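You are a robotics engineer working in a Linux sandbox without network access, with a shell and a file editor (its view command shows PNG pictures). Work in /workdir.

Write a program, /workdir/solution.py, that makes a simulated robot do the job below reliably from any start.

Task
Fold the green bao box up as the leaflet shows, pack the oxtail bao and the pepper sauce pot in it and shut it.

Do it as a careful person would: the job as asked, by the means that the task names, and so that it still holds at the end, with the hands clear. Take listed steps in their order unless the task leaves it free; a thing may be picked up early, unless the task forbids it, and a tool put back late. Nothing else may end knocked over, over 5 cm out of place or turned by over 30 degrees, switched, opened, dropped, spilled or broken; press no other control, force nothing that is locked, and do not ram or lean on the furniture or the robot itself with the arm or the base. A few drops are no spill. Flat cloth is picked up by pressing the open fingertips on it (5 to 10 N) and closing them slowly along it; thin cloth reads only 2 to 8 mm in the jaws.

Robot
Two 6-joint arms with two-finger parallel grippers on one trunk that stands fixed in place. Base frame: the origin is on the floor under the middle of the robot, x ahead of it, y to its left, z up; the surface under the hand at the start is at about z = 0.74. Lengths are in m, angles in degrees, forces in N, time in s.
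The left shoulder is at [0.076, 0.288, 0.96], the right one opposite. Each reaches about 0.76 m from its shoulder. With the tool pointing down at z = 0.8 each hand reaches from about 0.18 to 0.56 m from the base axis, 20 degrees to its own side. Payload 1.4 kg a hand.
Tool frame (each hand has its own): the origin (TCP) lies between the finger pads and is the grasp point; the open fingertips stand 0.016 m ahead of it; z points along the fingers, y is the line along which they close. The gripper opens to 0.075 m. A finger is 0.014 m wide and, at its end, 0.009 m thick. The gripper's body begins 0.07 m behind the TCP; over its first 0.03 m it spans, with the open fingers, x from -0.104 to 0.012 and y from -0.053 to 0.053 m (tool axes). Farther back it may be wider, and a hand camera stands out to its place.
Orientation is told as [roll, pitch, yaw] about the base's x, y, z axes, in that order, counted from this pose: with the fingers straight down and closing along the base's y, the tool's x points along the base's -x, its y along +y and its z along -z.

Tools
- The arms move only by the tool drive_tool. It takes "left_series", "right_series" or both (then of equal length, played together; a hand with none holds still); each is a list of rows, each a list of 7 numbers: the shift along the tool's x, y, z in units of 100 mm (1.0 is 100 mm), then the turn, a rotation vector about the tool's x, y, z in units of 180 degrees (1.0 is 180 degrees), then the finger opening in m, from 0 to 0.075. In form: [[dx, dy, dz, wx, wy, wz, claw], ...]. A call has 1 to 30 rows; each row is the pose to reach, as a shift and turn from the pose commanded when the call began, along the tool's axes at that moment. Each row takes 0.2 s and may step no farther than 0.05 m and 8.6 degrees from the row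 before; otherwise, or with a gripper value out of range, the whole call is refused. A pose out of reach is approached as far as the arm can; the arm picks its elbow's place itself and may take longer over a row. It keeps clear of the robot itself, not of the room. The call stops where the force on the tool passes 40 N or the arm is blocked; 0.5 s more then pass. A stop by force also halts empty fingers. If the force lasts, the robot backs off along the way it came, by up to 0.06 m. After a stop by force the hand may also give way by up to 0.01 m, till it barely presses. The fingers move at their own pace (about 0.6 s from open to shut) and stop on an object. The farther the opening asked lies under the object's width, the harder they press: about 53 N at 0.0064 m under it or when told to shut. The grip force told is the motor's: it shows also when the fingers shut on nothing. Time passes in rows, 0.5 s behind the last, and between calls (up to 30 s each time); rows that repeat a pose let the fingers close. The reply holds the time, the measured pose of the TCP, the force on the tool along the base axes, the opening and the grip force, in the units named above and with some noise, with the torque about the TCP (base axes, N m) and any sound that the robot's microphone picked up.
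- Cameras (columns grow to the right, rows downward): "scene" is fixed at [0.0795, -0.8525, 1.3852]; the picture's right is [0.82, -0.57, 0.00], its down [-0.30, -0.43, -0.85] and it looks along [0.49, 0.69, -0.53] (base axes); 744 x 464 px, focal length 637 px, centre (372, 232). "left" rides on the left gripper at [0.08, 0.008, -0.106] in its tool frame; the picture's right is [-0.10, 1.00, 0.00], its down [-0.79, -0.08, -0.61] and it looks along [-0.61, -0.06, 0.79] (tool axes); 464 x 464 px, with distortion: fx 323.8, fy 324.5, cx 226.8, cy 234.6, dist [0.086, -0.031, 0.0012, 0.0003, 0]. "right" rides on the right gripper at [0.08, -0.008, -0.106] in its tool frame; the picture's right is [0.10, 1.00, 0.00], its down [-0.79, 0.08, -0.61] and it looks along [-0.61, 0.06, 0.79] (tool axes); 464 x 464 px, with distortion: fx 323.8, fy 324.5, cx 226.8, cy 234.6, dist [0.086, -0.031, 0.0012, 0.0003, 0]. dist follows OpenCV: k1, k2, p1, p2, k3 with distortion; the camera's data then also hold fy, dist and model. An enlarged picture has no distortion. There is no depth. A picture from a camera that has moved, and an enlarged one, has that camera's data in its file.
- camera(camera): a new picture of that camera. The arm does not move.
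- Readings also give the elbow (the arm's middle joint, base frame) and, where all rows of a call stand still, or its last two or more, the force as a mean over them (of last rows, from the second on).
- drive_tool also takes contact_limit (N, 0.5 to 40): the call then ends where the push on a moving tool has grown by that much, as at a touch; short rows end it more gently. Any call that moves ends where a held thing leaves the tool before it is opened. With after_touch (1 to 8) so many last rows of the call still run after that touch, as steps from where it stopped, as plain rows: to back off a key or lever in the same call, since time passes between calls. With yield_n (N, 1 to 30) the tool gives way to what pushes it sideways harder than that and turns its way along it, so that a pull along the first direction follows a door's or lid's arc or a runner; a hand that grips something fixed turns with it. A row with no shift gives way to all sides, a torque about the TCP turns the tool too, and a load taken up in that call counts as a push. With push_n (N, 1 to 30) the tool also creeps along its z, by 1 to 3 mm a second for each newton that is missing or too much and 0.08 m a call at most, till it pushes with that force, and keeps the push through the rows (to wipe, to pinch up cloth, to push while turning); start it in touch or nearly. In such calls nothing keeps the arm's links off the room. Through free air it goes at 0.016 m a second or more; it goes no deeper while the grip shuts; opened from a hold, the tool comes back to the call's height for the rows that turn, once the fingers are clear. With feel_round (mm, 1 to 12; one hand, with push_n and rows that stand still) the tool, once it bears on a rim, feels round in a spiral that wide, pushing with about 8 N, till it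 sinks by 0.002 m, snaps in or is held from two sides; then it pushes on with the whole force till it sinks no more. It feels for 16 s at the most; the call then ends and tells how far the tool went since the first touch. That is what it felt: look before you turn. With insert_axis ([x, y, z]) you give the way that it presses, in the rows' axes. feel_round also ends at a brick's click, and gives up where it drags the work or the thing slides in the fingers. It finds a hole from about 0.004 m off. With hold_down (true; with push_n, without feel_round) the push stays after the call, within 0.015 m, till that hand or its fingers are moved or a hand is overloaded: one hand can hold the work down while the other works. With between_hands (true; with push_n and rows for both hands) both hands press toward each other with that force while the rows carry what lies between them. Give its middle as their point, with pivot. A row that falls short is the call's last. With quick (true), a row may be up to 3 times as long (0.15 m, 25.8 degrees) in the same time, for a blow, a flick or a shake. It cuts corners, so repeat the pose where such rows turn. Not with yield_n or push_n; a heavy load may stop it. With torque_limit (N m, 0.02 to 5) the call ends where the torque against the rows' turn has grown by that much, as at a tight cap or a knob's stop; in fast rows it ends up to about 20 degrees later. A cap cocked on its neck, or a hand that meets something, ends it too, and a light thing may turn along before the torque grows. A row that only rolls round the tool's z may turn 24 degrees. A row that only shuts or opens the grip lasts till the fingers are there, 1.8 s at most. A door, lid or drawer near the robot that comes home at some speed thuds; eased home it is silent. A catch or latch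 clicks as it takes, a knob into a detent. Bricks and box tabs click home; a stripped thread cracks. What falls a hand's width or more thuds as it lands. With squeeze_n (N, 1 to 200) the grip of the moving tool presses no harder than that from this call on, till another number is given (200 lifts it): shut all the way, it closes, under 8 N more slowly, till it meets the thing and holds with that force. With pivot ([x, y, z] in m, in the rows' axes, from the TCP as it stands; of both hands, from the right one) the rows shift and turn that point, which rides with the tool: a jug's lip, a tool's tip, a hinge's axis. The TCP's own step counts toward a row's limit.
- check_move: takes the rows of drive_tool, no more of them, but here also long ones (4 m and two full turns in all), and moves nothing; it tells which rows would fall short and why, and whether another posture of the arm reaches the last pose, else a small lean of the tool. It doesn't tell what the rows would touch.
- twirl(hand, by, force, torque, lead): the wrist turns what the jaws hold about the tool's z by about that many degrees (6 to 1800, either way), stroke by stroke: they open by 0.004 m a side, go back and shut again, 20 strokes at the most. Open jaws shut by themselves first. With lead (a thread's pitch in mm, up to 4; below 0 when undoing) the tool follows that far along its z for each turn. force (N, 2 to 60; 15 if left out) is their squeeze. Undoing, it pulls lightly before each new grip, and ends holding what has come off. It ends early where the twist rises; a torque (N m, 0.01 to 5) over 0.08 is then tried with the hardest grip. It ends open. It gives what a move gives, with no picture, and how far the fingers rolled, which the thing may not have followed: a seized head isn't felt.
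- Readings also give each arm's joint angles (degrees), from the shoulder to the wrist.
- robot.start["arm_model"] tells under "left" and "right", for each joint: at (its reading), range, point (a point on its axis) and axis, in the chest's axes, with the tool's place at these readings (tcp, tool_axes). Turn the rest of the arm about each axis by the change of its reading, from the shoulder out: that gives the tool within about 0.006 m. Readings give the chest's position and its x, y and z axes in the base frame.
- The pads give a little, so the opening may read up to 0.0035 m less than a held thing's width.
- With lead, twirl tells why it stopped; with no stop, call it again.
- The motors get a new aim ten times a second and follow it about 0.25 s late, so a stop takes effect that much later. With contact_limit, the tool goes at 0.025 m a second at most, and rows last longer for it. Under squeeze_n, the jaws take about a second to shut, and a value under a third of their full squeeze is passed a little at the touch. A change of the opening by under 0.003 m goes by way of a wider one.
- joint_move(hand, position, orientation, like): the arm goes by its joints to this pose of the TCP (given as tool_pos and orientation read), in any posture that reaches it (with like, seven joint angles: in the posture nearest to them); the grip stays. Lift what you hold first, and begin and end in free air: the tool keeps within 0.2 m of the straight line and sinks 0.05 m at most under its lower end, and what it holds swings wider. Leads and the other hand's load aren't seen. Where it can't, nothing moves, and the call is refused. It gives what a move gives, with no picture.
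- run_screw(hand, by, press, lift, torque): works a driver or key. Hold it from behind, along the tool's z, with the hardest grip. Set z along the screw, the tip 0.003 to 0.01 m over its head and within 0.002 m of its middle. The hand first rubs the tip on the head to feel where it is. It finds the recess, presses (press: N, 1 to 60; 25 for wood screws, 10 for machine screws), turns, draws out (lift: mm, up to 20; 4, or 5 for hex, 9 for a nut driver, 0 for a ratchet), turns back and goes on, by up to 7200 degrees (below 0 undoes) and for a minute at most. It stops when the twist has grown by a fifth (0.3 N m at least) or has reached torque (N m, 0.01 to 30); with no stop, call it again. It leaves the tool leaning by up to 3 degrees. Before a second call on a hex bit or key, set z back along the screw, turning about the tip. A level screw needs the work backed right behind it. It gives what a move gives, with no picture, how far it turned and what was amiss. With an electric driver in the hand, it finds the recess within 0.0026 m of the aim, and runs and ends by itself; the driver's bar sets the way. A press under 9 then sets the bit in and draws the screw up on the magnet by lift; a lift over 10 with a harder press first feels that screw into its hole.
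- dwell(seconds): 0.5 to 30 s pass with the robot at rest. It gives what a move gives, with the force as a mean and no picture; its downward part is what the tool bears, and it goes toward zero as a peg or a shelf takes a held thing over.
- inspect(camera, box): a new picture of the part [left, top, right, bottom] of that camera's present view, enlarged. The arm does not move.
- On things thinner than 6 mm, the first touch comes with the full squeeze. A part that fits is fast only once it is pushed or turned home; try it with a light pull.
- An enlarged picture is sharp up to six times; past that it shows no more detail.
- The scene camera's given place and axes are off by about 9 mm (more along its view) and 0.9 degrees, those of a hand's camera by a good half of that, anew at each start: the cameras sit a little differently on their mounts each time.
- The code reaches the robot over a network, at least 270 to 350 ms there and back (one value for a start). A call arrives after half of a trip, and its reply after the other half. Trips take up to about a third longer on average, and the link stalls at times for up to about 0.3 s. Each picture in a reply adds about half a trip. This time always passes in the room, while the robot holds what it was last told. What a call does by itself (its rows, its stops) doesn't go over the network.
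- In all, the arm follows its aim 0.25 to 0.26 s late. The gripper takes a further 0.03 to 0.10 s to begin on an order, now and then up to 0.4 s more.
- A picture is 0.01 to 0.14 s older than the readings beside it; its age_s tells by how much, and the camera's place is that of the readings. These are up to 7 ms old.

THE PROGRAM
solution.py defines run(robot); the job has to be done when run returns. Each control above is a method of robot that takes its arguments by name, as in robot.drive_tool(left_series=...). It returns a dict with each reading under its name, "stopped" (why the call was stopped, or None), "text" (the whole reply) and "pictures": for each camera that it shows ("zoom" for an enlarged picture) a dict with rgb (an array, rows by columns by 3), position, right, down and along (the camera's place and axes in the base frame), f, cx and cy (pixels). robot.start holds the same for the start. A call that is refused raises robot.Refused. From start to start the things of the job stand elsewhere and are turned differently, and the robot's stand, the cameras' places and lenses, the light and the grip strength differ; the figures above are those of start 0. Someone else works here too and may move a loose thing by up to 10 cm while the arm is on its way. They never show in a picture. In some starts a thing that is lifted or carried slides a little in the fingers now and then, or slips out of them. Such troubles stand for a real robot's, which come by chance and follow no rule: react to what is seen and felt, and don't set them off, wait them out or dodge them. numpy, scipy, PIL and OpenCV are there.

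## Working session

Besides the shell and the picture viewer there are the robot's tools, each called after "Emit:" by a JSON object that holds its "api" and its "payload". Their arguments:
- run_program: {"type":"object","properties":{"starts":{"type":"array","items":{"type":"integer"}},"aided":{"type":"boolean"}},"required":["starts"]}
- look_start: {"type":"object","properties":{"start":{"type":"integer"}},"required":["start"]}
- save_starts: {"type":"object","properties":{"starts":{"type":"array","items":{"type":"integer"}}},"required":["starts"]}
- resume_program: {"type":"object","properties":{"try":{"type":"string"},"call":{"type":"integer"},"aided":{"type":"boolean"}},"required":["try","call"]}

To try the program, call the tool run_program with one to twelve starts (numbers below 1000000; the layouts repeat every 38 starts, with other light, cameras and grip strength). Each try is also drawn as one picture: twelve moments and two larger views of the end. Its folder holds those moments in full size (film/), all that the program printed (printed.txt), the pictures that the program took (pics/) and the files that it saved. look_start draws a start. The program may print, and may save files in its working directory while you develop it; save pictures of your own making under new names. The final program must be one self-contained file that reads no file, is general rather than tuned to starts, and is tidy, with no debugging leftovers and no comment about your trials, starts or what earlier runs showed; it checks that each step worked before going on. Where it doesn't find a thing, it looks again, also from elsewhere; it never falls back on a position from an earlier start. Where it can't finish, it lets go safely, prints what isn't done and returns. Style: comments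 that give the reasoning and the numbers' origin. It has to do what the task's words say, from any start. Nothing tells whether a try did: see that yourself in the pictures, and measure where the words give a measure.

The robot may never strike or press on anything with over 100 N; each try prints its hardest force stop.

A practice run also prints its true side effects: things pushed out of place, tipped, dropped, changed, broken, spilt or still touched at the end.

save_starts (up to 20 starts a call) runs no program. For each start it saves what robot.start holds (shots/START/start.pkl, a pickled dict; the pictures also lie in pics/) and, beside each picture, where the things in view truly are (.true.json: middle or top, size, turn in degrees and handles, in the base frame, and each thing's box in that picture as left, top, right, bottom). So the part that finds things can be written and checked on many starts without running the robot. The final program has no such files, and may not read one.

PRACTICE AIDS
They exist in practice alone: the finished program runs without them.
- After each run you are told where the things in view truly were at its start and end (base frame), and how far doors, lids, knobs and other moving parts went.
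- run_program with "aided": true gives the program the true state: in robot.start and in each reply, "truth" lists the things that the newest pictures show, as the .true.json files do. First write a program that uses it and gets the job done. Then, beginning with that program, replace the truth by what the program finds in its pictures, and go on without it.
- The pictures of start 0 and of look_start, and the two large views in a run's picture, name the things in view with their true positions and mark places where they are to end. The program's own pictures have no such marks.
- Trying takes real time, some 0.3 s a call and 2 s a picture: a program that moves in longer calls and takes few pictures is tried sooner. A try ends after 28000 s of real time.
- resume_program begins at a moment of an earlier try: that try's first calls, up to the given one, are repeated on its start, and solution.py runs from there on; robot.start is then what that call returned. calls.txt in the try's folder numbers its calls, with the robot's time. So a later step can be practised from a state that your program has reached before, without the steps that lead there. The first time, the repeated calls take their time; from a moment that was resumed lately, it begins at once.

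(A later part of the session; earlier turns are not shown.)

```bash
cd /workdir; ls; wc -l src/*.py
```

```text
body.py
build.py
clear.py
errmodel.py
fitcal.py
geo1.py
lag.py
layouts.py
offline.py
pics
plan1.py
plan2.py
plan3.py
plan4.py
plan5.py
plan6.py
reach.py
rect.py
runs
shots
show.sh
solution.py
src
start0
tables.py
tile.py
tips.py
v
  189 src/arm.py
   70 src/base.py
   78 src/calib.py
   89 src/dev.py
   19 src/e1.py
   23 src/e2.py
   16 src/e3.py
   18 src/e4.py
   26 src/e5.py
   28 src/e6.py
   32 src/e7.py
   23 src/e_cal.py
   19 src/e_tip.py
  114 src/ears.py
   20 src/f1.py
    8 src/f2.py
   32 src/f3.py
   26 src/f4.py
   65 src/fold.py
   35 src/g1.py
   19 src/g2.py
   30 src/g3.py
  124 src/model.py
   43 src/move.py
   11 src/see0.py
   25 src/vision0.py
   50 src/walls.py
 1232 total
```

```bash
cd /workdir; cat src/base.py src/model.py src/arm.py
```

```text
import numpy as np
import cv2
from scipy.spatial.transform import Rotation

TABLE = 0.74
DOWN = np.diag([-1.0, 1.0, -1.0])


def rot(vec):
    """Rotation matrix of a rotation vector in radians."""
    return cv2.Rodrigues(np.asarray(vec, float).reshape(3, 1))[0]


def rotvec(R):
    return Rotation.from_matrix(R).as_rotvec()


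def rx(deg):
    return rot([np.radians(deg), 0, 0])


def ry(deg):
    return rot([0, np.radians(deg), 0])


def rz(deg):
    return rot([0, 0, np.radians(deg)])


def pose(R=None, p=(0, 0, 0)):
    T = np.eye(4)
    if R is not None:
        T[:3, :3] = R
    T[:3, 3] = p
    return T


def inv(T):
    return pose(T[:3, :3].T, -T[:3, :3].T @ T[:3, 3])


def apply(T, P):
    return np.asarray(P, float) @ T[:3, :3].T + T[:3, 3]


def about(point, vec):
    """The motion that turns by a rotation vector about an axis through a point."""
    R = rot(vec)
    return pose(R, np.asarray(point) - R @ point)


def blend(A, B, s):
    R = rot(s * rotvec(B[:3, :3] @ A[:3, :3].T)) @ A[:3, :3]
    return pose(R, (1 - s) * A[:3, 3] + s * B[:3, 3])


def gap(A, B):
    """Distance (m) and angle (degrees) between two poses."""
    return (np.linalg.norm(A[:3, 3] - B[:3, 3]),
            np.degrees(np.linalg.norm(rotvec(A[:3, :3] @ B[:3, :3].T))))


def unit(v):
    v = np.asarray(v, float)
    return v / np.linalg.norm(v)


def read_pose(reply, side):
    R = Rotation.from_euler("xyz", reply[side + "_orientation"], degrees=True).as_matrix()
    return pose(R @ DOWN, reply[side + "_tool_pos"])
# The blank, in mm, in the box's frame: origin in the middle of the floor, x toward the lid,
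# y to the left, z up from the card's mid-plane. Measured on a rectified picture of the blank.
CARD = 0.0016


def blank_panels():
    """name -> (parent, a point of the crease, the axis that folds it up, outline)."""
    def whole(half):
        return half + [(x, -y) for x, y in reversed(half)]

    notch = [(-111.3, 0.1), (-112.8, 5.5), (-116.8, 9.5), (-122.3, 11)]
    panels = {
        "floor": (None, (0, 0), (0, 1), whole([(-56, 90.7), (56, 90.7)])),
        "front": ("floor", (-56, 0), (0, 1), whole(notch + [(-122.3, 88.6), (-56, 88.6)])),
        "back": ("floor", (56, 0), (0, -1), whole([(56, 88.6), (122.9, 88.6)])),
        "lid": ("back", (122.9, 0), (0, -1), whole([(122.9, 82.5), (232.4, 82.5)])),
        "tuck": ("lid", (232.4, 0), (0, -1), whole(
            [(232.4, 78.2), (271.8, 78.2), (280.2, 76.6), (287.3, 71.8), (292.1, 64.7), (293.8, 56.3)])),
    }
    ear = [(58.5, 88.6), (58.5, 136), (62.5, 139.8), (105.3, 139.8), (119.3, 115), (121, 88.6)]
    wing = [(125, 82.5), (126.2, 91.5), (129.8, 101.5), (136.2, 111.3), (145.2, 121), (156.8, 130.9),
            (170.5, 140.8), (206.3, 140.8), (227.5, 82.5)]
    for side, s in (("left", 1), ("right", -1)):
        for name, parent, y, outline in (
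                ("front ear", "front", 88.6, [(-x, y) for x, y in ear]),
                ("back ear", "back", 88.6, ear),
                ("outer", "floor", 90.7, [(-56.6, 90.7), (-56.6, 157.7), (56.6, 157.7), (56.6, 90.7)]),
                ("top", side + " outer", 157.7, [(-53.5, 157.7), (-53.4, 162.5), (53.4, 162.5), (53.5, 157.7)]),
                ("inner", side + " top", 162.5, [(-53.4, 162.5), (-50.6, 227.4), (50.6, 227.4), (53.4, 162.5)]),
                ("wing", "lid", 82.5, wing)):
            panels[side + " " + name] = (parent, (0, s * y), (s, 0), [(x, s * y) for x, y in outline])
    return {n: (parent, np.r_[p, 0] / 1000, np.r_[a, 0.0], np.array(o, float) / 1000)
            for n, (parent, p, a, o) in panels.items()}


PANELS = blank_panels()
NAMES = list(PANELS)


def panel_frames(folds):
    """Where each panel's flat coordinates go, in the box's frame, at these crease angles."""
    frames = {}
    for name, (parent, point, axis, _) in PANELS.items():
        frames[name] = np.eye(4) if parent is None else (
            frames[parent] @ about(point, axis * np.radians(folds.get(name, 0.0))))
    return frames


def inside(outline, P):
    """Which of the points P lie within a polygon."""
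    a, b = outline[:, None], np.roll(outline, -1, 0)[:, None]
    dy = np.where(b[..., 1] == a[..., 1], 1e-12, b[..., 1] - a[..., 1])
    crossing = a[..., 0] + (P[:, 1] - a[..., 1]) / dy * (b[..., 0] - a[..., 0])
    return (((a[..., 1] > P[:, 1]) != (b[..., 1] > P[:, 1])) & (P[:, 0] < crossing)).sum(0) % 2 == 1


def rim_samples(step=0.004):
    """Points along all panel edges: panel number, point and outward normal, flat."""
    index, points, normals = [], [], []
    for i, name in enumerate(NAMES):
        outline = PANELS[name][3]
        turn = np.sign(cv2.contourArea(outline.astype(np.float32), True))
        for a, b in zip(outline, np.roll(outline, -1, 0)):
            length = np.linalg.norm(b - a)
            n = int(round(length / step))
            for k in range(n):
                index.append(i)
                points.append(np.r_[a + (b - a) * (k + 0.5) / n, 0])
                normals.append(np.array([b[1] - a[1], a[0] - b[0], 0]) * turn / length)
    return np.array(index), np.array(points), np.array(normals)


RIM_PANEL, RIM_POINT, RIM_NORMAL = rim_samples()


def first_hit(frames, eye, P):
    """Along the rays from eye through P: share of the way to the first panel, and its number."""
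    nearest, which = np.full(len(P), np.inf), np.full(len(P), -1)
    for i, name in enumerate(NAMES):
        back = inv(frames[name])
        e, Q = apply(back, eye), apply(back, P)
        t = e[2] / np.where(np.abs(e[2] - Q[:, 2]) < 1e-9, 1e-9, e[2] - Q[:, 2])
        hit = (t > 0) & (t < nearest) & inside(PANELS[name][3], (e + t[:, None] * (Q - e))[:, :2])
        nearest[hit], which[hit] = t[hit], i
    return nearest, which


class View:
    """A picture with its camera's data. Pixel centres lie at whole numbers."""

    def __init__(self, picture):
        self.rgb = np.ascontiguousarray(picture["rgb"])
        R = Rotation.from_matrix(np.array([picture[k] for k in ("right", "down", "along")]).T)
        self.told = pose(R.as_matrix(), picture["position"])
        self.f = np.array([picture["f"], picture.get("fy", picture["f"])])
        self.centre = np.array([picture["cx"], picture["cy"]]) - 0.5
        self.dist = np.array(picture.get("dist", np.zeros(5)), float)
        image = self.rgb.astype(np.float32)
        self.light = image.mean(2)
        self.green = image[..., 1] - 0.5 * (image[..., 0] + image[..., 2])
        self.blocked = np.zeros(self.light.shape, np.float32)

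    def pixels(self, P):
        """Pixels of points in the camera's axes."""
        z = np.maximum(P[..., 2], 1e-3)
        x, y = np.clip(P[..., 0] / z, -1.2, 1.2), np.clip(P[..., 1] / z, -1.2, 1.2)
        k1, k2, p1, p2, k3 = self.dist
        r2 = x * x + y * y
        k = 1 + r2 * (k1 + r2 * (k2 + r2 * k3))
        return np.stack([x * k + 2 * p1 * x * y + p2 * (r2 + 2 * x * x),
                         y * k + p1 * (r2 + 2 * y * y) + 2 * p2 * x * y], -1) * self.f + self.centre

    def rays(self, uv):
        """Directions, in the camera's axes and with z = 1, that these pixels look along."""
        uv = np.asarray(uv, float)
        P = np.concatenate([(uv - self.centre) / self.f, np.ones(uv.shape[:-1] + (1,))], -1)
        for _ in range(6 if self.dist.any() else 0):
            P[..., :2] += (uv - self.pixels(P)) / self.f
        return P

    def sample(self, image, uv, outside=np.nan):
        uv = uv.astype(np.float32)
        return cv2.remap(image, uv[..., 0], uv[..., 1], cv2.INTER_LINEAR,
                         borderMode=cv2.BORDER_CONSTANT, borderValue=outside)
SIDES = ("left", "right")
TIP = 0.016          # the fingertips lie this far ahead of the TCP
OPEN = 0.075
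STIFFNESS = np.array([80, 80, 80, 12, 12, 10.0])     # N m per radian, from pressing on the table
FRICTION = np.radians([0.17, 0.33, 0.30, 0.20, 0.25, 0.25])     # how far a moving joint trails


class Failure(Exception):
    """A step could not be done; the text says which."""


class Aim:
    """A true tool pose, with the opening and a force that the tool's point `at` is to exert there."""

    def __init__(self, target, grip=None, push=(0, 0, 0), at=(0, 0, TIP)):
        self.target, self.grip, self.push, self.at = target, grip, np.array(push, float), at


class Arm:
    """One arm: its kinematics, and how its true pose differs from the pose that it reads."""

    def __init__(self, start, side):
        model = start["arm_model"][side]
        self.side = side
        self.used = [i for i, (low, high) in enumerate(model["range"]) if high > low]
        chest = pose(np.array(start["chest axes"], float).T, start["chest position"])
        self.zero = np.radians(model["at"])[self.used]
        self.limits = np.radians(model["range"])[self.used]
        self.points = apply(chest, np.array(model["point"])[self.used])
        self.axes = np.array([unit(chest[:3, :3] @ model["axis"][i]) for i in self.used])
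        axes = Rotation.from_matrix(np.array(model["tool_axes"], float).T).as_matrix()
        self.tool = chest @ pose(axes, model["tcp"])
        self.told_mount = inv(read_pose(start, side)) @ View(start["pictures"][side]).told
        self.mount = self.told_mount
        self.error = np.zeros((3, 6))      # per joint: offset, give under load, play
        self.sag = np.zeros(6)             # what weight leaves between command and reading
        self.way = np.zeros(6)             # the way that each joint last went, from -1 to 1
        self.update(start)
        self.command = self.read
        self.grip = min(self.width, OPEN)

    def update(self, reply):
        self.read = read_pose(reply, self.side)
        self.q = np.radians(reply[self.side + "_joint angles"])[self.used]
        self.width = reply[self.side + "_grip_width"]
        self.force = np.array(reply.get(self.side + "_mean force", reply[self.side + "_force"]))

    def forward(self, q):
        """The tool's pose, and each joint's point and axis, at joint angles q."""
        R, t = np.eye(3), np.zeros(3)
        points, axes = np.empty((6, 3)), np.empty((6, 3))
        for j, (p, a, angle) in enumerate(zip(self.points, self.axes, q - self.zero)):
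            points[j], axes[j] = R @ p + t, R @ a
            R = R @ rot(a * angle)
            t = points[j] - R @ p
        return pose(R, t) @ self.tool, points, axes

    def inverse(self, target, q):
        q = np.array(q, float)
        for _ in range(40):
            T, points, axes = self.forward(q)
            miss = np.r_[target[:3, 3] - T[:3, 3], rotvec(target[:3, :3] @ T[:3, :3].T)]
            if np.abs(miss).max() < 1e-4:
                break
            J = np.vstack([np.cross(axes, T[:3, 3] - points).T, axes.T])
            step = np.linalg.solve(J.T @ J + 1e-5 * np.eye(6), J.T @ miss)
            q += step * min(1.0, 0.4 / np.abs(step).max())
        return q

    def margin(self, target):
        """How many degrees the tightest joint has left at this pose; below 0 it is out of reach."""
        q = self.inverse(target, self.zero)
        if gap(self.forward(q)[0], target)[0] > 0.001:
            return -90.0
        return np.degrees(min((q - self.limits[:, 0]).min(), (self.limits[:, 1] - q).min()))

    def loads(self, q):
        """What each kind of joint error scales with: 1, gravity's torque, and its sign."""
        T, p, axes = self.forward(q)
        middles = np.array([p[1], (p[1] + p[2]) / 2, (p[2] + p[3]) / 2, (p[3] + p[4]) / 2, p[5],
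                            apply(T, [-0.04, 0, -0.09])])
        weights = np.outer([0, 1.4, 1.0, 0.45, 0.4, 0.7], [0, 0, -9.81])     # rough link masses
        torque = np.array([np.cross(middles[j:] - p[j], weights[j:]).sum(0) @ axes[j] for j in range(6)])
        return np.array([np.ones(6), torque / 5, np.tanh(torque / 0.1)])

    def correction(self, q):
        """The motion that takes the pose as read to the true pose."""
        return self.forward(q + (self.error * self.loads(q)).sum(0))[0] @ inv(self.forward(q)[0])

    @property
    def sign(self):
        return 1 if self.side == "left" else -1

    @property
    def pose(self):
        return self.correction(self.q) @ self.read

    @property
    def camera(self):
        return self.pose @ self.mount

    def joints(self, target, q):
        """The joint angles to be read when the tool truly is at the target."""
        for _ in range(2):
            q = self.inverse(inv(self.correction(q)) @ target, q)
        return q

    def commands(self, aims):
        """The (pose, opening) to command for each aim: soft joints need a lead to move and to push."""
        q, last, grip, result = self.inverse(self.read, self.q), self.pose, self.grip, []
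        for aim in aims:
            for share in (0.75, 1.0):
                before, q = q, self.joints(blend(last, aim.target, share), q)
                self.way = np.clip(self.way + (q - before) / FRICTION, -1, 1)
            T, points, axes = self.forward(q)
            lead = np.cross(axes, apply(T, aim.at) - points) @ aim.push / STIFFNESS
            last, grip = aim.target, grip if aim.grip is None else aim.grip
            result.append((self.forward(q + lead + self.sag + self.way * FRICTION)[0], grip))
        return result


class Rig:
    """Both arms, moved by true poses in the base frame."""

    def __init__(self, robot):
        self.robot = robot
        self.arms = {side: Arm(robot.start, side) for side in SIDES}
        self.left, self.right = self.arms["left"], self.arms["right"]
        self.heard = ""

    def note(self, reply):
        self.reply = reply
        for arm in self.arms.values():
            arm.update(reply)

    def play(self, paths, step=0.03, turn=8.0, hold=0, **options):
        """Run {arm: [(commanded pose, opening), ...]}; the arms pass their waypoints together."""
        rows = {arm: [] for arm in paths}
        last = {arm: (arm.command, arm.grip) for arm in paths}
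        for k in range(max(map(len, paths.values()))):
            aims = {arm: path[min(k, len(path) - 1)] for arm, path in paths.items()}
            spans = [np.array(gap(last[arm][0], aims[arm][0])) / [step, turn] for arm in paths]
            count = max(1, int(np.ceil(np.max(spans) - 1e-6)))
            for arm in paths:
                (A, a), (B, b) = last[arm], aims[arm]
                rows[arm] += [(blend(A, B, s), a + s * (b - a)) for s in np.arange(1, count + 1) / count]
            last = aims
        for arm in paths:
            rows[arm] += [last[arm]] * hold
        for first in range(0, len(rows[arm]), 30):
            series = {}
            for arm in paths:
                shifts = [(inv(arm.command) @ T, grip) for T, grip in rows[arm][first:first + 30]]
                series[arm.side + "_series"] = [
                    np.r_[D[:3, 3] * 10, rotvec(D[:3, :3]) / np.pi, np.clip(grip, 0, OPEN)].tolist()
                    for D, grip in shifts]
            reply = self.robot.drive_tool(**series, **options)
            self.note(reply)
            for arm in paths:
                arm.command, arm.grip = rows[arm][first:first + 30][-1]
                if reply["stopped"]:
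                    arm.command = arm.read
            if reply["stopped"]:
                if "left the tool" in reply["stopped"]:
                    return self.play({arm: path[-1:] for arm, path in paths.items()}, step, turn, hold, **options)
                if "contact_limit" in options:
                    return False
                raise Failure("a move was stopped: " + reply["stopped"])
            if any("out of reach" in key for key in reply):
                raise Failure("a pose was out of reach")
        return True

    def move(self, paths, **options):
        """Like play, with a true pose or an Aim, or a list of them, for each arm."""
        commanded = {}
        for arm, path in paths.items():
            path = path if isinstance(path, list) else [path]
            commanded[arm] = arm.commands([p if isinstance(p, Aim) else Aim(p) for p in path])
        return self.play(commanded, **options)

    def settle(self, paths, **options):
        """Move through free air, then take up what the soft joints left short."""
        self.move(paths, hold=1, **options)
        for arm in paths:
            lag = arm.inverse(arm.command, arm.q) - arm.inverse(arm.read, arm.q) - arm.way * FRICTION
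            arm.sag += 0.7 * (np.clip(lag, -0.04, 0.04) - arm.sag)

    def look(self, camera):
        return View(self.robot.camera(camera=camera)["pictures"][camera])
```

```bash
cd /workdir; cat src/calib.py src/dev.py src/see0.py src/vision0.py src/fold.py src/move.py
```

```text
def find_tip(light, guess):
    """The pixel of a fingertip's end, in a picture in which the finger is the darkest thing."""
    x0, y0 = np.round(guess).astype(int) - 36
    patch = cv2.resize(light[y0:y0 + 72, x0:x0 + 72], None, fx=4, fy=4, interpolation=cv2.INTER_CUBIC)
    level = 0.5 * (np.percentile(patch, 4) + np.percentile(patch[:100], 20))
    labels = cv2.connectedComponents((patch < level).astype(np.uint8))[1]
    foot = labels[-1][labels[-1] > 0]
    if not len(foot):
        return None
    rows, cols = np.nonzero(labels == np.bincount(foot).argmax())
    top = rows.min()
    if top == 0:
        return None
    return np.array([x0 + (cols[np.abs(rows - top - 10) <= 4].mean() + 0.5) / 4, y0 + top / 4]) - 0.5


def hand(tip, yaw=0.0, pitch=0.0, roll=0.0, at=(0, 0, TIP)):
    """The tool pose that puts the tool's point `at` on `tip`."""
    R = rz(yaw) @ ry(pitch) @ rx(roll) @ DOWN
    return pose(R, np.asarray(tip, float) - R @ at)


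def calibrate(rig, box, shots):
    """Fit joint errors, camera mounts and the blank's place to the camera poses that the blank shows."""
    data = {}
    for arm in rig.arms.values():
        own = [s for s in shots if s["arm"] is arm]
        view, width = own[0]["view"], own[0]["width"]
        ends = np.array([[0.006, s * (width / 2 + 0.001), 0.0142] for s in (-1, 1)])
        light = np.median([s["view"].light for s in own], 0).astype(np.float32)
        tips = [find_tip(light, guess) for guess in view.pixels(apply(inv(arm.told_mount), ends))]
        data[arm] = own, view, ends, np.array(tips), [(arm.loads(s["q"]), inv(arm.forward(s["q"])[0]) @ s["read"]) for s in own]
    spread = np.r_[[0.005] * 3, [0.01] * 3, np.radians([0.7, 0.7, 0.7, 2, 1, 2]),
                   np.radians([1e-3, 0.3, 1, 1, 1, 1e-3]), np.radians([1e-3, 0.3, 0.1, 0.25, 0.25, 0.25])]
    spread = np.r_[0.02, 0.02, 0.05, spread, spread]

    def unpack(x):
        for arm, own in zip(data, x[3:].reshape(2, -1)):
            arm.mount = arm.told_mount @ pose(rot(own[3:6]), own[:3])
            arm.error = own[6:].reshape(3, 6)
        return pose(rot([0, 0, x[2]]) @ box[:3, :3], box[:3, 3] + [x[0], x[1], 0])

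    def misses(x):
        place, result = unpack(x), [x / spread]
        for arm, (own, view, ends, tips, known) in data.items():
            result.append((view.pixels(apply(inv(arm.mount), ends)) - tips).ravel() / 0.4)
            for shot, (loads, tool) in zip(own, known):
                T = arm.forward(shot["q"] + (arm.error * loads).sum(0))[0] @ tool
                seen = place @ shot["camera"] @ inv(arm.mount)
                result += [(seen[:3, 3] - T[:3, 3]) / 0.0007, rotvec(seen[:3, :3] @ T[:3, :3].T) / 0.003]
        return np.concatenate(result)

    fit = least_squares(misses, np.zeros(len(spread)), x_scale=spread, loss="soft_l1", f_scale=2, max_nfev=12)
    L('calib', fit.cost, fit.nfev, np.round(fit.x[:3], 4))
    for arm in data: L(arm.side, np.round(arm.mount[:3, 3] * 1000, 1), np.round(np.degrees(arm.error), 2))
    L('rms', np.sqrt(np.mean(fit.fun[len(spread):] ** 2)), 'max', np.abs(fit.fun[len(spread):]).max())
    return unpack(fit.x)


def survey(rig, box):
    shots = []
    for arm, s in ((rig.left, 1), (rig.right, -1)):
        other = rig.right if arm is rig.left else rig.left
        rig.move({other: Aim(hand([0.27, -s * 0.4, 0.92]), OPEN)}, step=0.045)
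        for x, y, h, yaw, pitch, roll in (
                (0.0, 0.10, 0.12, 0, 0, -15), (0.0, 0.06, 0.11, -50, 0, 0), (0.02, 0.07, 0.09, -90, -15, 10),
                (0.06, 0.05, 0.10, -90, -20, -25), (0.0, 0.0, 0.10, -40, -15, -25), (0.0, 0.02, 0.10, 0, -25, 0),
                (0.04, 0.02, 0.12, 0, -5, -40), (0.0, 0.10, 0.10, 45, 0, 0), (0.06, 0.10, 0.08, 0, 10, -20)):
            T = hand(box[:3, 3] + [x - 0.03, s * y, h], s * yaw, pitch, s * roll)
            if arm.margin(T) < 4:
                L('skip', arm.side, x, y, yaw, pitch, roll)
                continue
            rig.move({arm: Aim(T, OPEN)}, step=0.045, hold=2)
            view = rig.look(arm.side)
            camera, count = fit_flat(view, inv(box) @ arm.camera)
            L(arm.side, count)
            shots.append(dict(arm=arm, view=view, camera=camera, q=arm.q, read=arm.read, width=arm.width))
    return calibrate(rig, box, shots)
import pickle, time, os
_LOG = open('log.txt', 'w')
def L(*a):
    print(*[np.round(x, 4).tolist() if isinstance(x, np.ndarray) else round(float(x), 4) if isinstance(x, (float, np.floating)) else x for x in a], file=_LOG, flush=True)
HIDE = []
def truth(r):
    return {t['name'].replace('green bao box', '').strip(): t for t in r.get('truth', [])}
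def angles(r):
    return ' '.join('%s=%.0f' % (''.join(w[0] for w in n.split()), t['now']) for n, t in sorted(truth(r).items()) if 'now' in t and abs(t['now']) > 1.5 and not any(h in n for h in HIDE))
def true_box(r):
    b = truth(r)['']
    return pose(rz(b['yaw'] + 90), b['centre'][:2] + [TABLE + CARD / 2])
_STD = set(['stopped', 'text', 'time', 'chest position', 'chest axes', 'truth', 'pictures'] + [s + k for s in ('left', 'right') for k in ('_tool_pos', '_orientation', '_force', '_mean force', '_wrist_torque', '_grip_width', '_finger_force', '_joint angles', '_elbow', " joints allow a turn about the tool's z of")])
class Spy:
    """counts calls, logs unusual reply keys"""
    def __init__(self, robot):
        self.r = robot; self.start = robot.start; self.Refused = robot.Refused; self.n = 0; self.last = robot.start; self.known = truth(robot.start)
    def __getattr__(self, name):
        def call(**kw):
            r = getattr(self.r, name)(**kw); self.n += 1; self.last = r; self.known.update(truth(r))
            extra = {k: v for k, v in r.items() if k not in _STD}
            if name in ('drive_tool', 'dwell', 'joint_move') and (extra or r['stopped']): L('   #%d' % self.n, name, r['stopped'], extra)
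            return r
        return call
def save(rig, name, **extra):
    extra['gauge'] = getattr(rig, 'gauge', np.eye(4))
    if hasattr(rig, 'scene'): extra['scene'] = (dict(f=rig.scene[0].f, centre=rig.scene[0].centre, dist=rig.scene[0].dist), rig.scene[1])
    pickle.dump(dict(arms={s: a.__dict__ for s, a in rig.arms.items()}, n=rig.robot.n, folds=getattr(rig, 'folds', {}), **extra), open(name + '.pkl', 'wb'))
    L('== saved', name, 'at call', rig.robot.n)
def load(robot, path):
    d = pickle.load(open('/workdir/runs/' + path + '.pkl', 'rb'))
    rig = Rig.__new__(Rig); rig.robot = Spy(robot); rig.robot.n = d['n']; rig.heard = ''
    rig.arms = {}
    for s in SIDES:
        a = Arm.__new__(Arm); a.sag = np.zeros(6); a.way = np.zeros(6); a.__dict__.update(d['arms'][s]); rig.arms[s] = a
        old = a.read; a.update(robot.start); g = gap(old, a.read); L('resume', s, 'off by', np.round(g, 4))
        if g[0] > 0.003: a.command = a.read @ inv(old) @ a.command
    rig.left, rig.right = rig.arms['left'], rig.arms['right']; rig.reply = robot.start
    rig.gauge = d.get('gauge', np.eye(4)); rig.folds = d.get('folds', {})
    if 'scene' in d:
        v = View.__new__(View); v.__dict__.update(d['scene'][0]); rig.scene = (v, d['scene'][1])
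    return rig, d
def snap(rig, name, point=None, size=0.2, cam='scene'):
    if point is None: im = rig.robot.camera(camera=cam)['pictures'][cam]['rgb']
    else:
        v = rig.scene if cam == 'scene' else None
        c = apply(inv(v[1]), point); uv = v[0].pixels(c); h = size / c[2] * v[0].f[0] / 2
        im = rig.robot.inspect(camera=cam, box=[float(max(uv[0] - h * 1.6, 0)), float(max(uv[1] - h, 0)), float(min(uv[0] + h * 1.6, 744)), float(min(uv[1] + h, 464))])['pictures']['zoom']['rgb']
    cv2.imwrite('s_%03d_%s.png' % (rig.robot.n, name), im[..., ::-1])
def status(rig, box, tag, arms=None):
    out = []
    for a in arms or rig.arms.values():
        out += [a.side[0], np.round(apply(inv(box) @ a.pose, [0, 0, TIP]) * 1000, 1), 'F', np.round(box[:3, :3].T @ a.force, 1), 'w', round(a.width * 1000, 1)]
    kdata(rig); t = truth(rig.robot.last); b = t.get('')
    L('#%d' % rig.robot.n, tag, *out, angles(rig.robot.last), (b['centre'], b['yaw'], b['tilt']) if b else '')
KD = []
def kdata(rig):
    for a in rig.arms.values():
        r = rig.reply; T, p, ax = a.forward(a.q)
        J = np.vstack([np.cross(ax, T[:3, 3] - p).T, ax.T])
        tau = J.T @ np.r_[a.force, r[a.side + '_wrist_torque']]
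        dq = a.inverse(a.command, a.q) - a.inverse(a.read, a.q)
        KD.append((a.side, dq, tau))
    pickle.dump(KD, open('kd.pkl', 'wb'))

_REF = {'': ('centre', (0, 0)), 'front wall': ('pivot', (-56, 0)), 'back wall': ('pivot', (56, 0)), 'left outer wall': ('pivot', (0, 90.7)), 'right outer wall': ('pivot', (0, -90.7))}
def true_box(r):
    t = truth(r); A = np.array([p for n, (k, p) in _REF.items() if n in t]) / 1000; B = np.array([t[n][k][:2] for n, (k, p) in _REF.items() if n in t])
    if len(A) < 3: return pose(rz(t['']['yaw'] + 90), t['']['centre'][:2] + [TABLE + CARD / 2])
    a, b = A - A.mean(0), B - B.mean(0); R = rz(np.degrees(np.arctan2((a[:, 0] * b[:, 1] - a[:, 1] * b[:, 0]).sum(), (a * b).sum())))
    return pose(R, np.r_[B.mean(0) - R[:2, :2] @ A.mean(0), TABLE + CARD / 2])
def st(rig, tag, *arms):
    r = rig.robot.last; b = tb(rig); box = rig.gauge @ b; out = []
    for a in arms: out += [a.side[0], np.round(apply(inv(box) @ a.pose, [0, 0, TIP]) * 1000).astype(int), 'F', np.round(box[:3, :3].T @ a.force).astype(int), 'w', round(a.width * 1000, 1), rig.reply[a.side + '_finger_force']]
    L('#%d' % rig.robot.n, tag, *out, angles(dict(truth=rig.robot.known.values())), 'box', np.round(b[:2, 3] * 1000).astype(int), round(np.degrees(np.arctan2(b[1, 0], b[0, 0])), 1), *(['TILT', rig.robot.known['']['tilt']] if rig.robot.known['']['tilt'] else []))
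def tb(rig): return true_box(rig.robot.last if '' in truth(rig.robot.last) else dict(truth=rig.robot.known.values()))
def tbox(rig): return rig.gauge @ tb(rig)
def zoom(rig, name, dz=0.05, size=0.3): snap(rig, name, tb(rig)[:3, 3] + [0.02, 0, dz], size)

def guarded(f):
    def run(robot):
        try: f(robot)
        except Failure as e: L('FAILURE', e)
    return run
_Q = [False]
def quiet(v): _Q[0] = v
_st = st
def st(rig, tag, *arms):
    if not _Q[0]: _st(rig, tag, *arms)
_ALIAS = {'front wall': 'front', 'back wall': 'back', 'lid': 'lid'}
def _name(n):
    n = _ALIAS.get(n, n)
    for a, b in ((' outer wall', ' outer'), (' inner wall', ' inner'), (' wall top', ' top'), (' lid wing', ' wing')): n = n.replace(a, b)
    return 'tuck' if 'tuck' in n else n
def see(rig, picture=False):
    if picture: rig.robot.camera(camera='scene')
    if not hasattr(rig, 'folds'): rig.folds = {}
    rig.folds.update({_name(n): t['now'] for n, t in rig.robot.known.items() if 'now' in t})
    rig.box = tbox(rig)
    return rig.folds
from scipy.optimize import least_squares
FLAT = panel_frames({})
_out = first_hit(FLAT, np.array([0, 0, 1.0]), RIM_POINT + RIM_NORMAL * 0.004)[1] < 0
P0 = RIM_POINT[_out] + [0, 0, CARD / 2]; N0 = RIM_NORMAL[_out]; T0 = np.cross([0, 0, 1], N0)
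def fit_flat(v, C, reaches=(45, 25, 12, 6, 3, 3)):
    C0 = C.copy(); x = np.zeros(6)
    dark = ((v.light < 90) & (v.green < 0.12 * v.light + 4)).astype(np.uint8)
    dark = cv2.morphologyEx(dark, cv2.MORPH_OPEN, np.ones((3, 3)))
    v.blocked = cv2.dilate(dark, np.ones((7, 7))).astype(np.float32)
    cam = lambda x: C0 @ pose(rot(x[3:]), x[:3])
    for reach in reaches:
        W = inv(cam(x)); uv = v.pixels(apply(W, P0)); t = v.pixels(apply(W, P0 + T0 * 1e-3)) - uv; o = v.pixels(apply(W, P0 + N0 * 1e-3)) - uv
        n = np.c_[t[:, 1], -t[:, 0]]; n /= np.linalg.norm(n, axis=1)[:, None] + 1e-9; n *= np.sign((n * o).sum(1))[:, None]
        s = np.arange(-reach - 2, reach + 2.01, 0.5)
        line = uv[:, None] + n[:, None] * s[None, :, None]
        g = v.sample(v.green, line); b = v.sample(v.blocked, line, 1.0)
        d = g[:, :-4] - g[:, 4:]; d[np.isnan(d) | (b[:, 2:-2] > 0)] = 0; s = s[2:-2]
        k = np.argmax(d * (1 - 0.4 * (s / reach) ** 2), 1); k = np.clip(k, 2, len(s) - 3); i = np.arange(len(k))
        w = np.maximum(d[i[:, None], k[:, None] + np.arange(-2, 3)] - 0.6 * d[i, k][:, None], 0) + 1e-9
        off = (w * s[k[:, None] + np.arange(-2, 3)]).sum(1) / w.sum(1)
        ok = d[i, k] > 8
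        tgt = (uv * n).sum(1) + off
        f = lambda x: np.r_[((v.pixels(apply(inv(cam(x)), P0[ok])) * n[ok]).sum(1) - tgt[ok]), x[:3] / 0.01 * reach * 0.2, x[3:] / 0.06 * reach * 0.2]
        r = least_squares(f, x, loss='cauchy', f_scale=max(0.5, reach / 6), x_scale=[.01] * 3 + [.05] * 3); x = r.x
    return cam(x), int((np.abs(r.fun[:-6]) < 1).sum())
THICK = 0.009        # a fingertip's thickness
HALF = 0.007         # and half its width
UP = np.array([0, 0, 1.0])


def grasp_axes(arm, yaw, pitch, roll, lean=0.0):
    """A hand's axes in the box's frame. The angles are the right hand's; the left one mirrors them."""
    return ry(-lean) @ rz(-arm.sign * yaw) @ ry(pitch) @ rx(-arm.sign * roll) @ DOWN


def touch(box, arm, point, toward, angles, push=(0, 0, 0), width=0.0, finger=0):
    """The aim that puts a fingertip's foremost corner, seen along `toward`, on a point of the box's frame."""
    R = grasp_axes(arm, *angles)
    middle = np.array([0, finger * (width + THICK) / 2, TIP])
    half = np.array([HALF, THICK / 2 if finger else THICK + width / 2, 0])
    at = middle + half * np.clip(R.T @ toward / 0.15, -1, 1)
    return Aim(box @ pose(R, point - R @ at), width, box[:3, :3] @ push, at)


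def keyed(keys, x):
    keys = np.array(keys, float)
    return [np.interp(x, keys[:, 0], column) for column in keys[:, 1:].T]


def steps(a, b, size=9):
    return np.linspace(a, b, int(np.ceil(abs(b - a) / size)) + 1)


def beside(rig, arm):
    """A pose on the arm's own side from which all work on the box can be reached in a straight line."""
    return touch(rig.box, arm, [-0.01, arm.sign * 0.22, 0.13], -UP, (90, -30, 0))


def hold(rig, arm, x, y, width=0.0, force=20, angles=(90, -38, 0), high=0.1):
    box = rig.box
    f = lambda z, N=0: touch(box, arm, [x, y, z], -UP, angles, -N * UP, width)
    rig.settle({arm: [f(high), f(0.012)]}, squeeze_n=200)
    rig.move({arm: [f(-0.003), f(0.001, force)]}, step=0.01, hold=1)
    return [f(0.001), f(0.012), f(high)]


def hook(rig, arm, hinge, out, length, top, angles, N):
    """Hook a flat flap's edge and carry it up. hinge: point on the crease; out: direction to the edge."""
    out, box = np.array(out, float), rig.box

    def f(a, r=length, z=0.0, push=0, down=0):
        along = out * np.cos(np.radians(a)) + UP * np.sin(np.radians(a))
        return touch(box, arm, hinge + along * r + UP * z, -out - UP, angles, -unit(along + out) * push - UP * down)

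    for clear in length + np.array([0.003, 0.006, 0.002, 0.009]):
        rig.settle({arm: [f(0, clear, 0.04), f(0, clear, 0.007)]}, squeeze_n=200)
        rig.move({arm: [f(0, clear, -0.001), f(0, clear, -0.001, 0, 4)]}, step=0.005, hold=1)
        rig.move({arm: f(0, length, -0.001, N + 2, 4)}, step=0.008, hold=1)
        rig.move({arm: [f(a, push=N) for a in (6, 12)]}, hold=1); st(rig, 'caught', arm)
        if abs((apply(inv(box) @ arm.pose, f(0).at) - hinge) @ out - length) < 0.014:
            break
        rig.move({arm: [pose(None, UP * 0.02) @ arm.pose]})
    rig.move({arm: [f(a, push=N) for a in steps(12, top)[1:]]}, hold=1); st(rig, 'carried', arm)
    rig.move({arm: [f(top, length + 0.015), f(top * 0.6, length + 0.025)]}, hold=1); st(rig, 'let go', arm)


def press(rig, arm, folds, name, point, angles, face=-1, **more):
    """The aim that puts the fingertips on a point of a panel, on its outer (-1) or inner (1) face."""
    frame = panel_frames(folds)[name]
    return touch(rig.box, arm, apply(frame, [*point, face * CARD / 2]), -face * frame[:3, 2], angles, **more)
def heading(T):
    return np.degrees(np.arctan2(T[1, 0], T[0, 0]))


def rest(rig, *arms):
    rig.move({arm: hand([0.3, arm.sign * 0.3, 0.93], 0, -10, -arm.sign * 15) for arm in arms}, step=0.045)


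def drag(rig, goal, N=9):
    """Slide the blank to a goal under two fingers pressed on its side flaps."""
    box = rig.box
    spots = {arm: np.array([0.0, arm.sign * 0.19, 0]) for arm in rig.arms.values()}

    def f(arm, p, z, push=(0, 0, 0)):
        R = grasp_axes(arm, 0, -5, 0)
        return Aim(pose(R, p + UP * z - R @ [0, 0, TIP]), 0.0, push)

    def tips():
        return {arm: apply(arm.pose, [0, 0, TIP]) * [1, 1, 0] + UP * box[2, 3] for arm in spots}

    rig.settle({a: [f(a, apply(box, spots[a]), z) for z in (0.1, 0.012)] for a in spots}, squeeze_n=200)
    rig.move({a: [f(a, apply(box, spots[a]), 0, -UP * n) for n in (0, N)] for a in spots}, step=0.008, hold=1)
    spots = {arm: apply(inv(box), p) for arm, p in tips().items()}
    for share in (0.5, 0.55, 0.65, 0.75):
        here = tips()
        way = {a: apply(goal, spots[a]) - here[a] for a in spots}
        L('way', *[np.round(w[:2] * 1000) for w in way.values()])
        if max(np.linalg.norm(w) for w in way.values()) < 0.006:
            break
        push = {a: N * (share * way[a] / max(np.linalg.norm(way[a]), 0.006) - UP) for a in spots}
        rig.move({a: [f(a, here[a], 0, push[a]), f(a, here[a] + way[a], 0, push[a])] for a in spots}, step=0.01, hold=1); st(rig, 'dragged')
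    rig.move({a: [f(a, p, 0, -UP * 2), f(a, p, 0.012), f(a, p, 0.1)] for a, p in tips().items()}); st(rig, 'up')


def shift(rig, arm, centre, yaw, to, height):
    f = lambda p, z, grip=None: Aim(hand([p[0], p[1], TABLE + z], yaw, -10), grip)
    rig.settle({arm: [f(centre, 0.1, OPEN), f(centre, 0.06)]}, squeeze_n=200)
    rig.move({arm: f(centre, height)}, step=0.015, hold=1)
    rig.move({arm: f(centre, height, 0.0)}, hold=6, squeeze_n=10); L('grip', arm.width, arm.force)
    rig.move({arm: [f(centre, 0.07), f(to, 0.07)]}, step=0.02); L('carried', arm.width)
    rig.move({arm: f(to, height)}, step=0.012, hold=1)
    rig.move({arm: f(to, height, OPEN)}, hold=3, squeeze_n=200)
    rig.move({arm: f(to, 0.1)})
```

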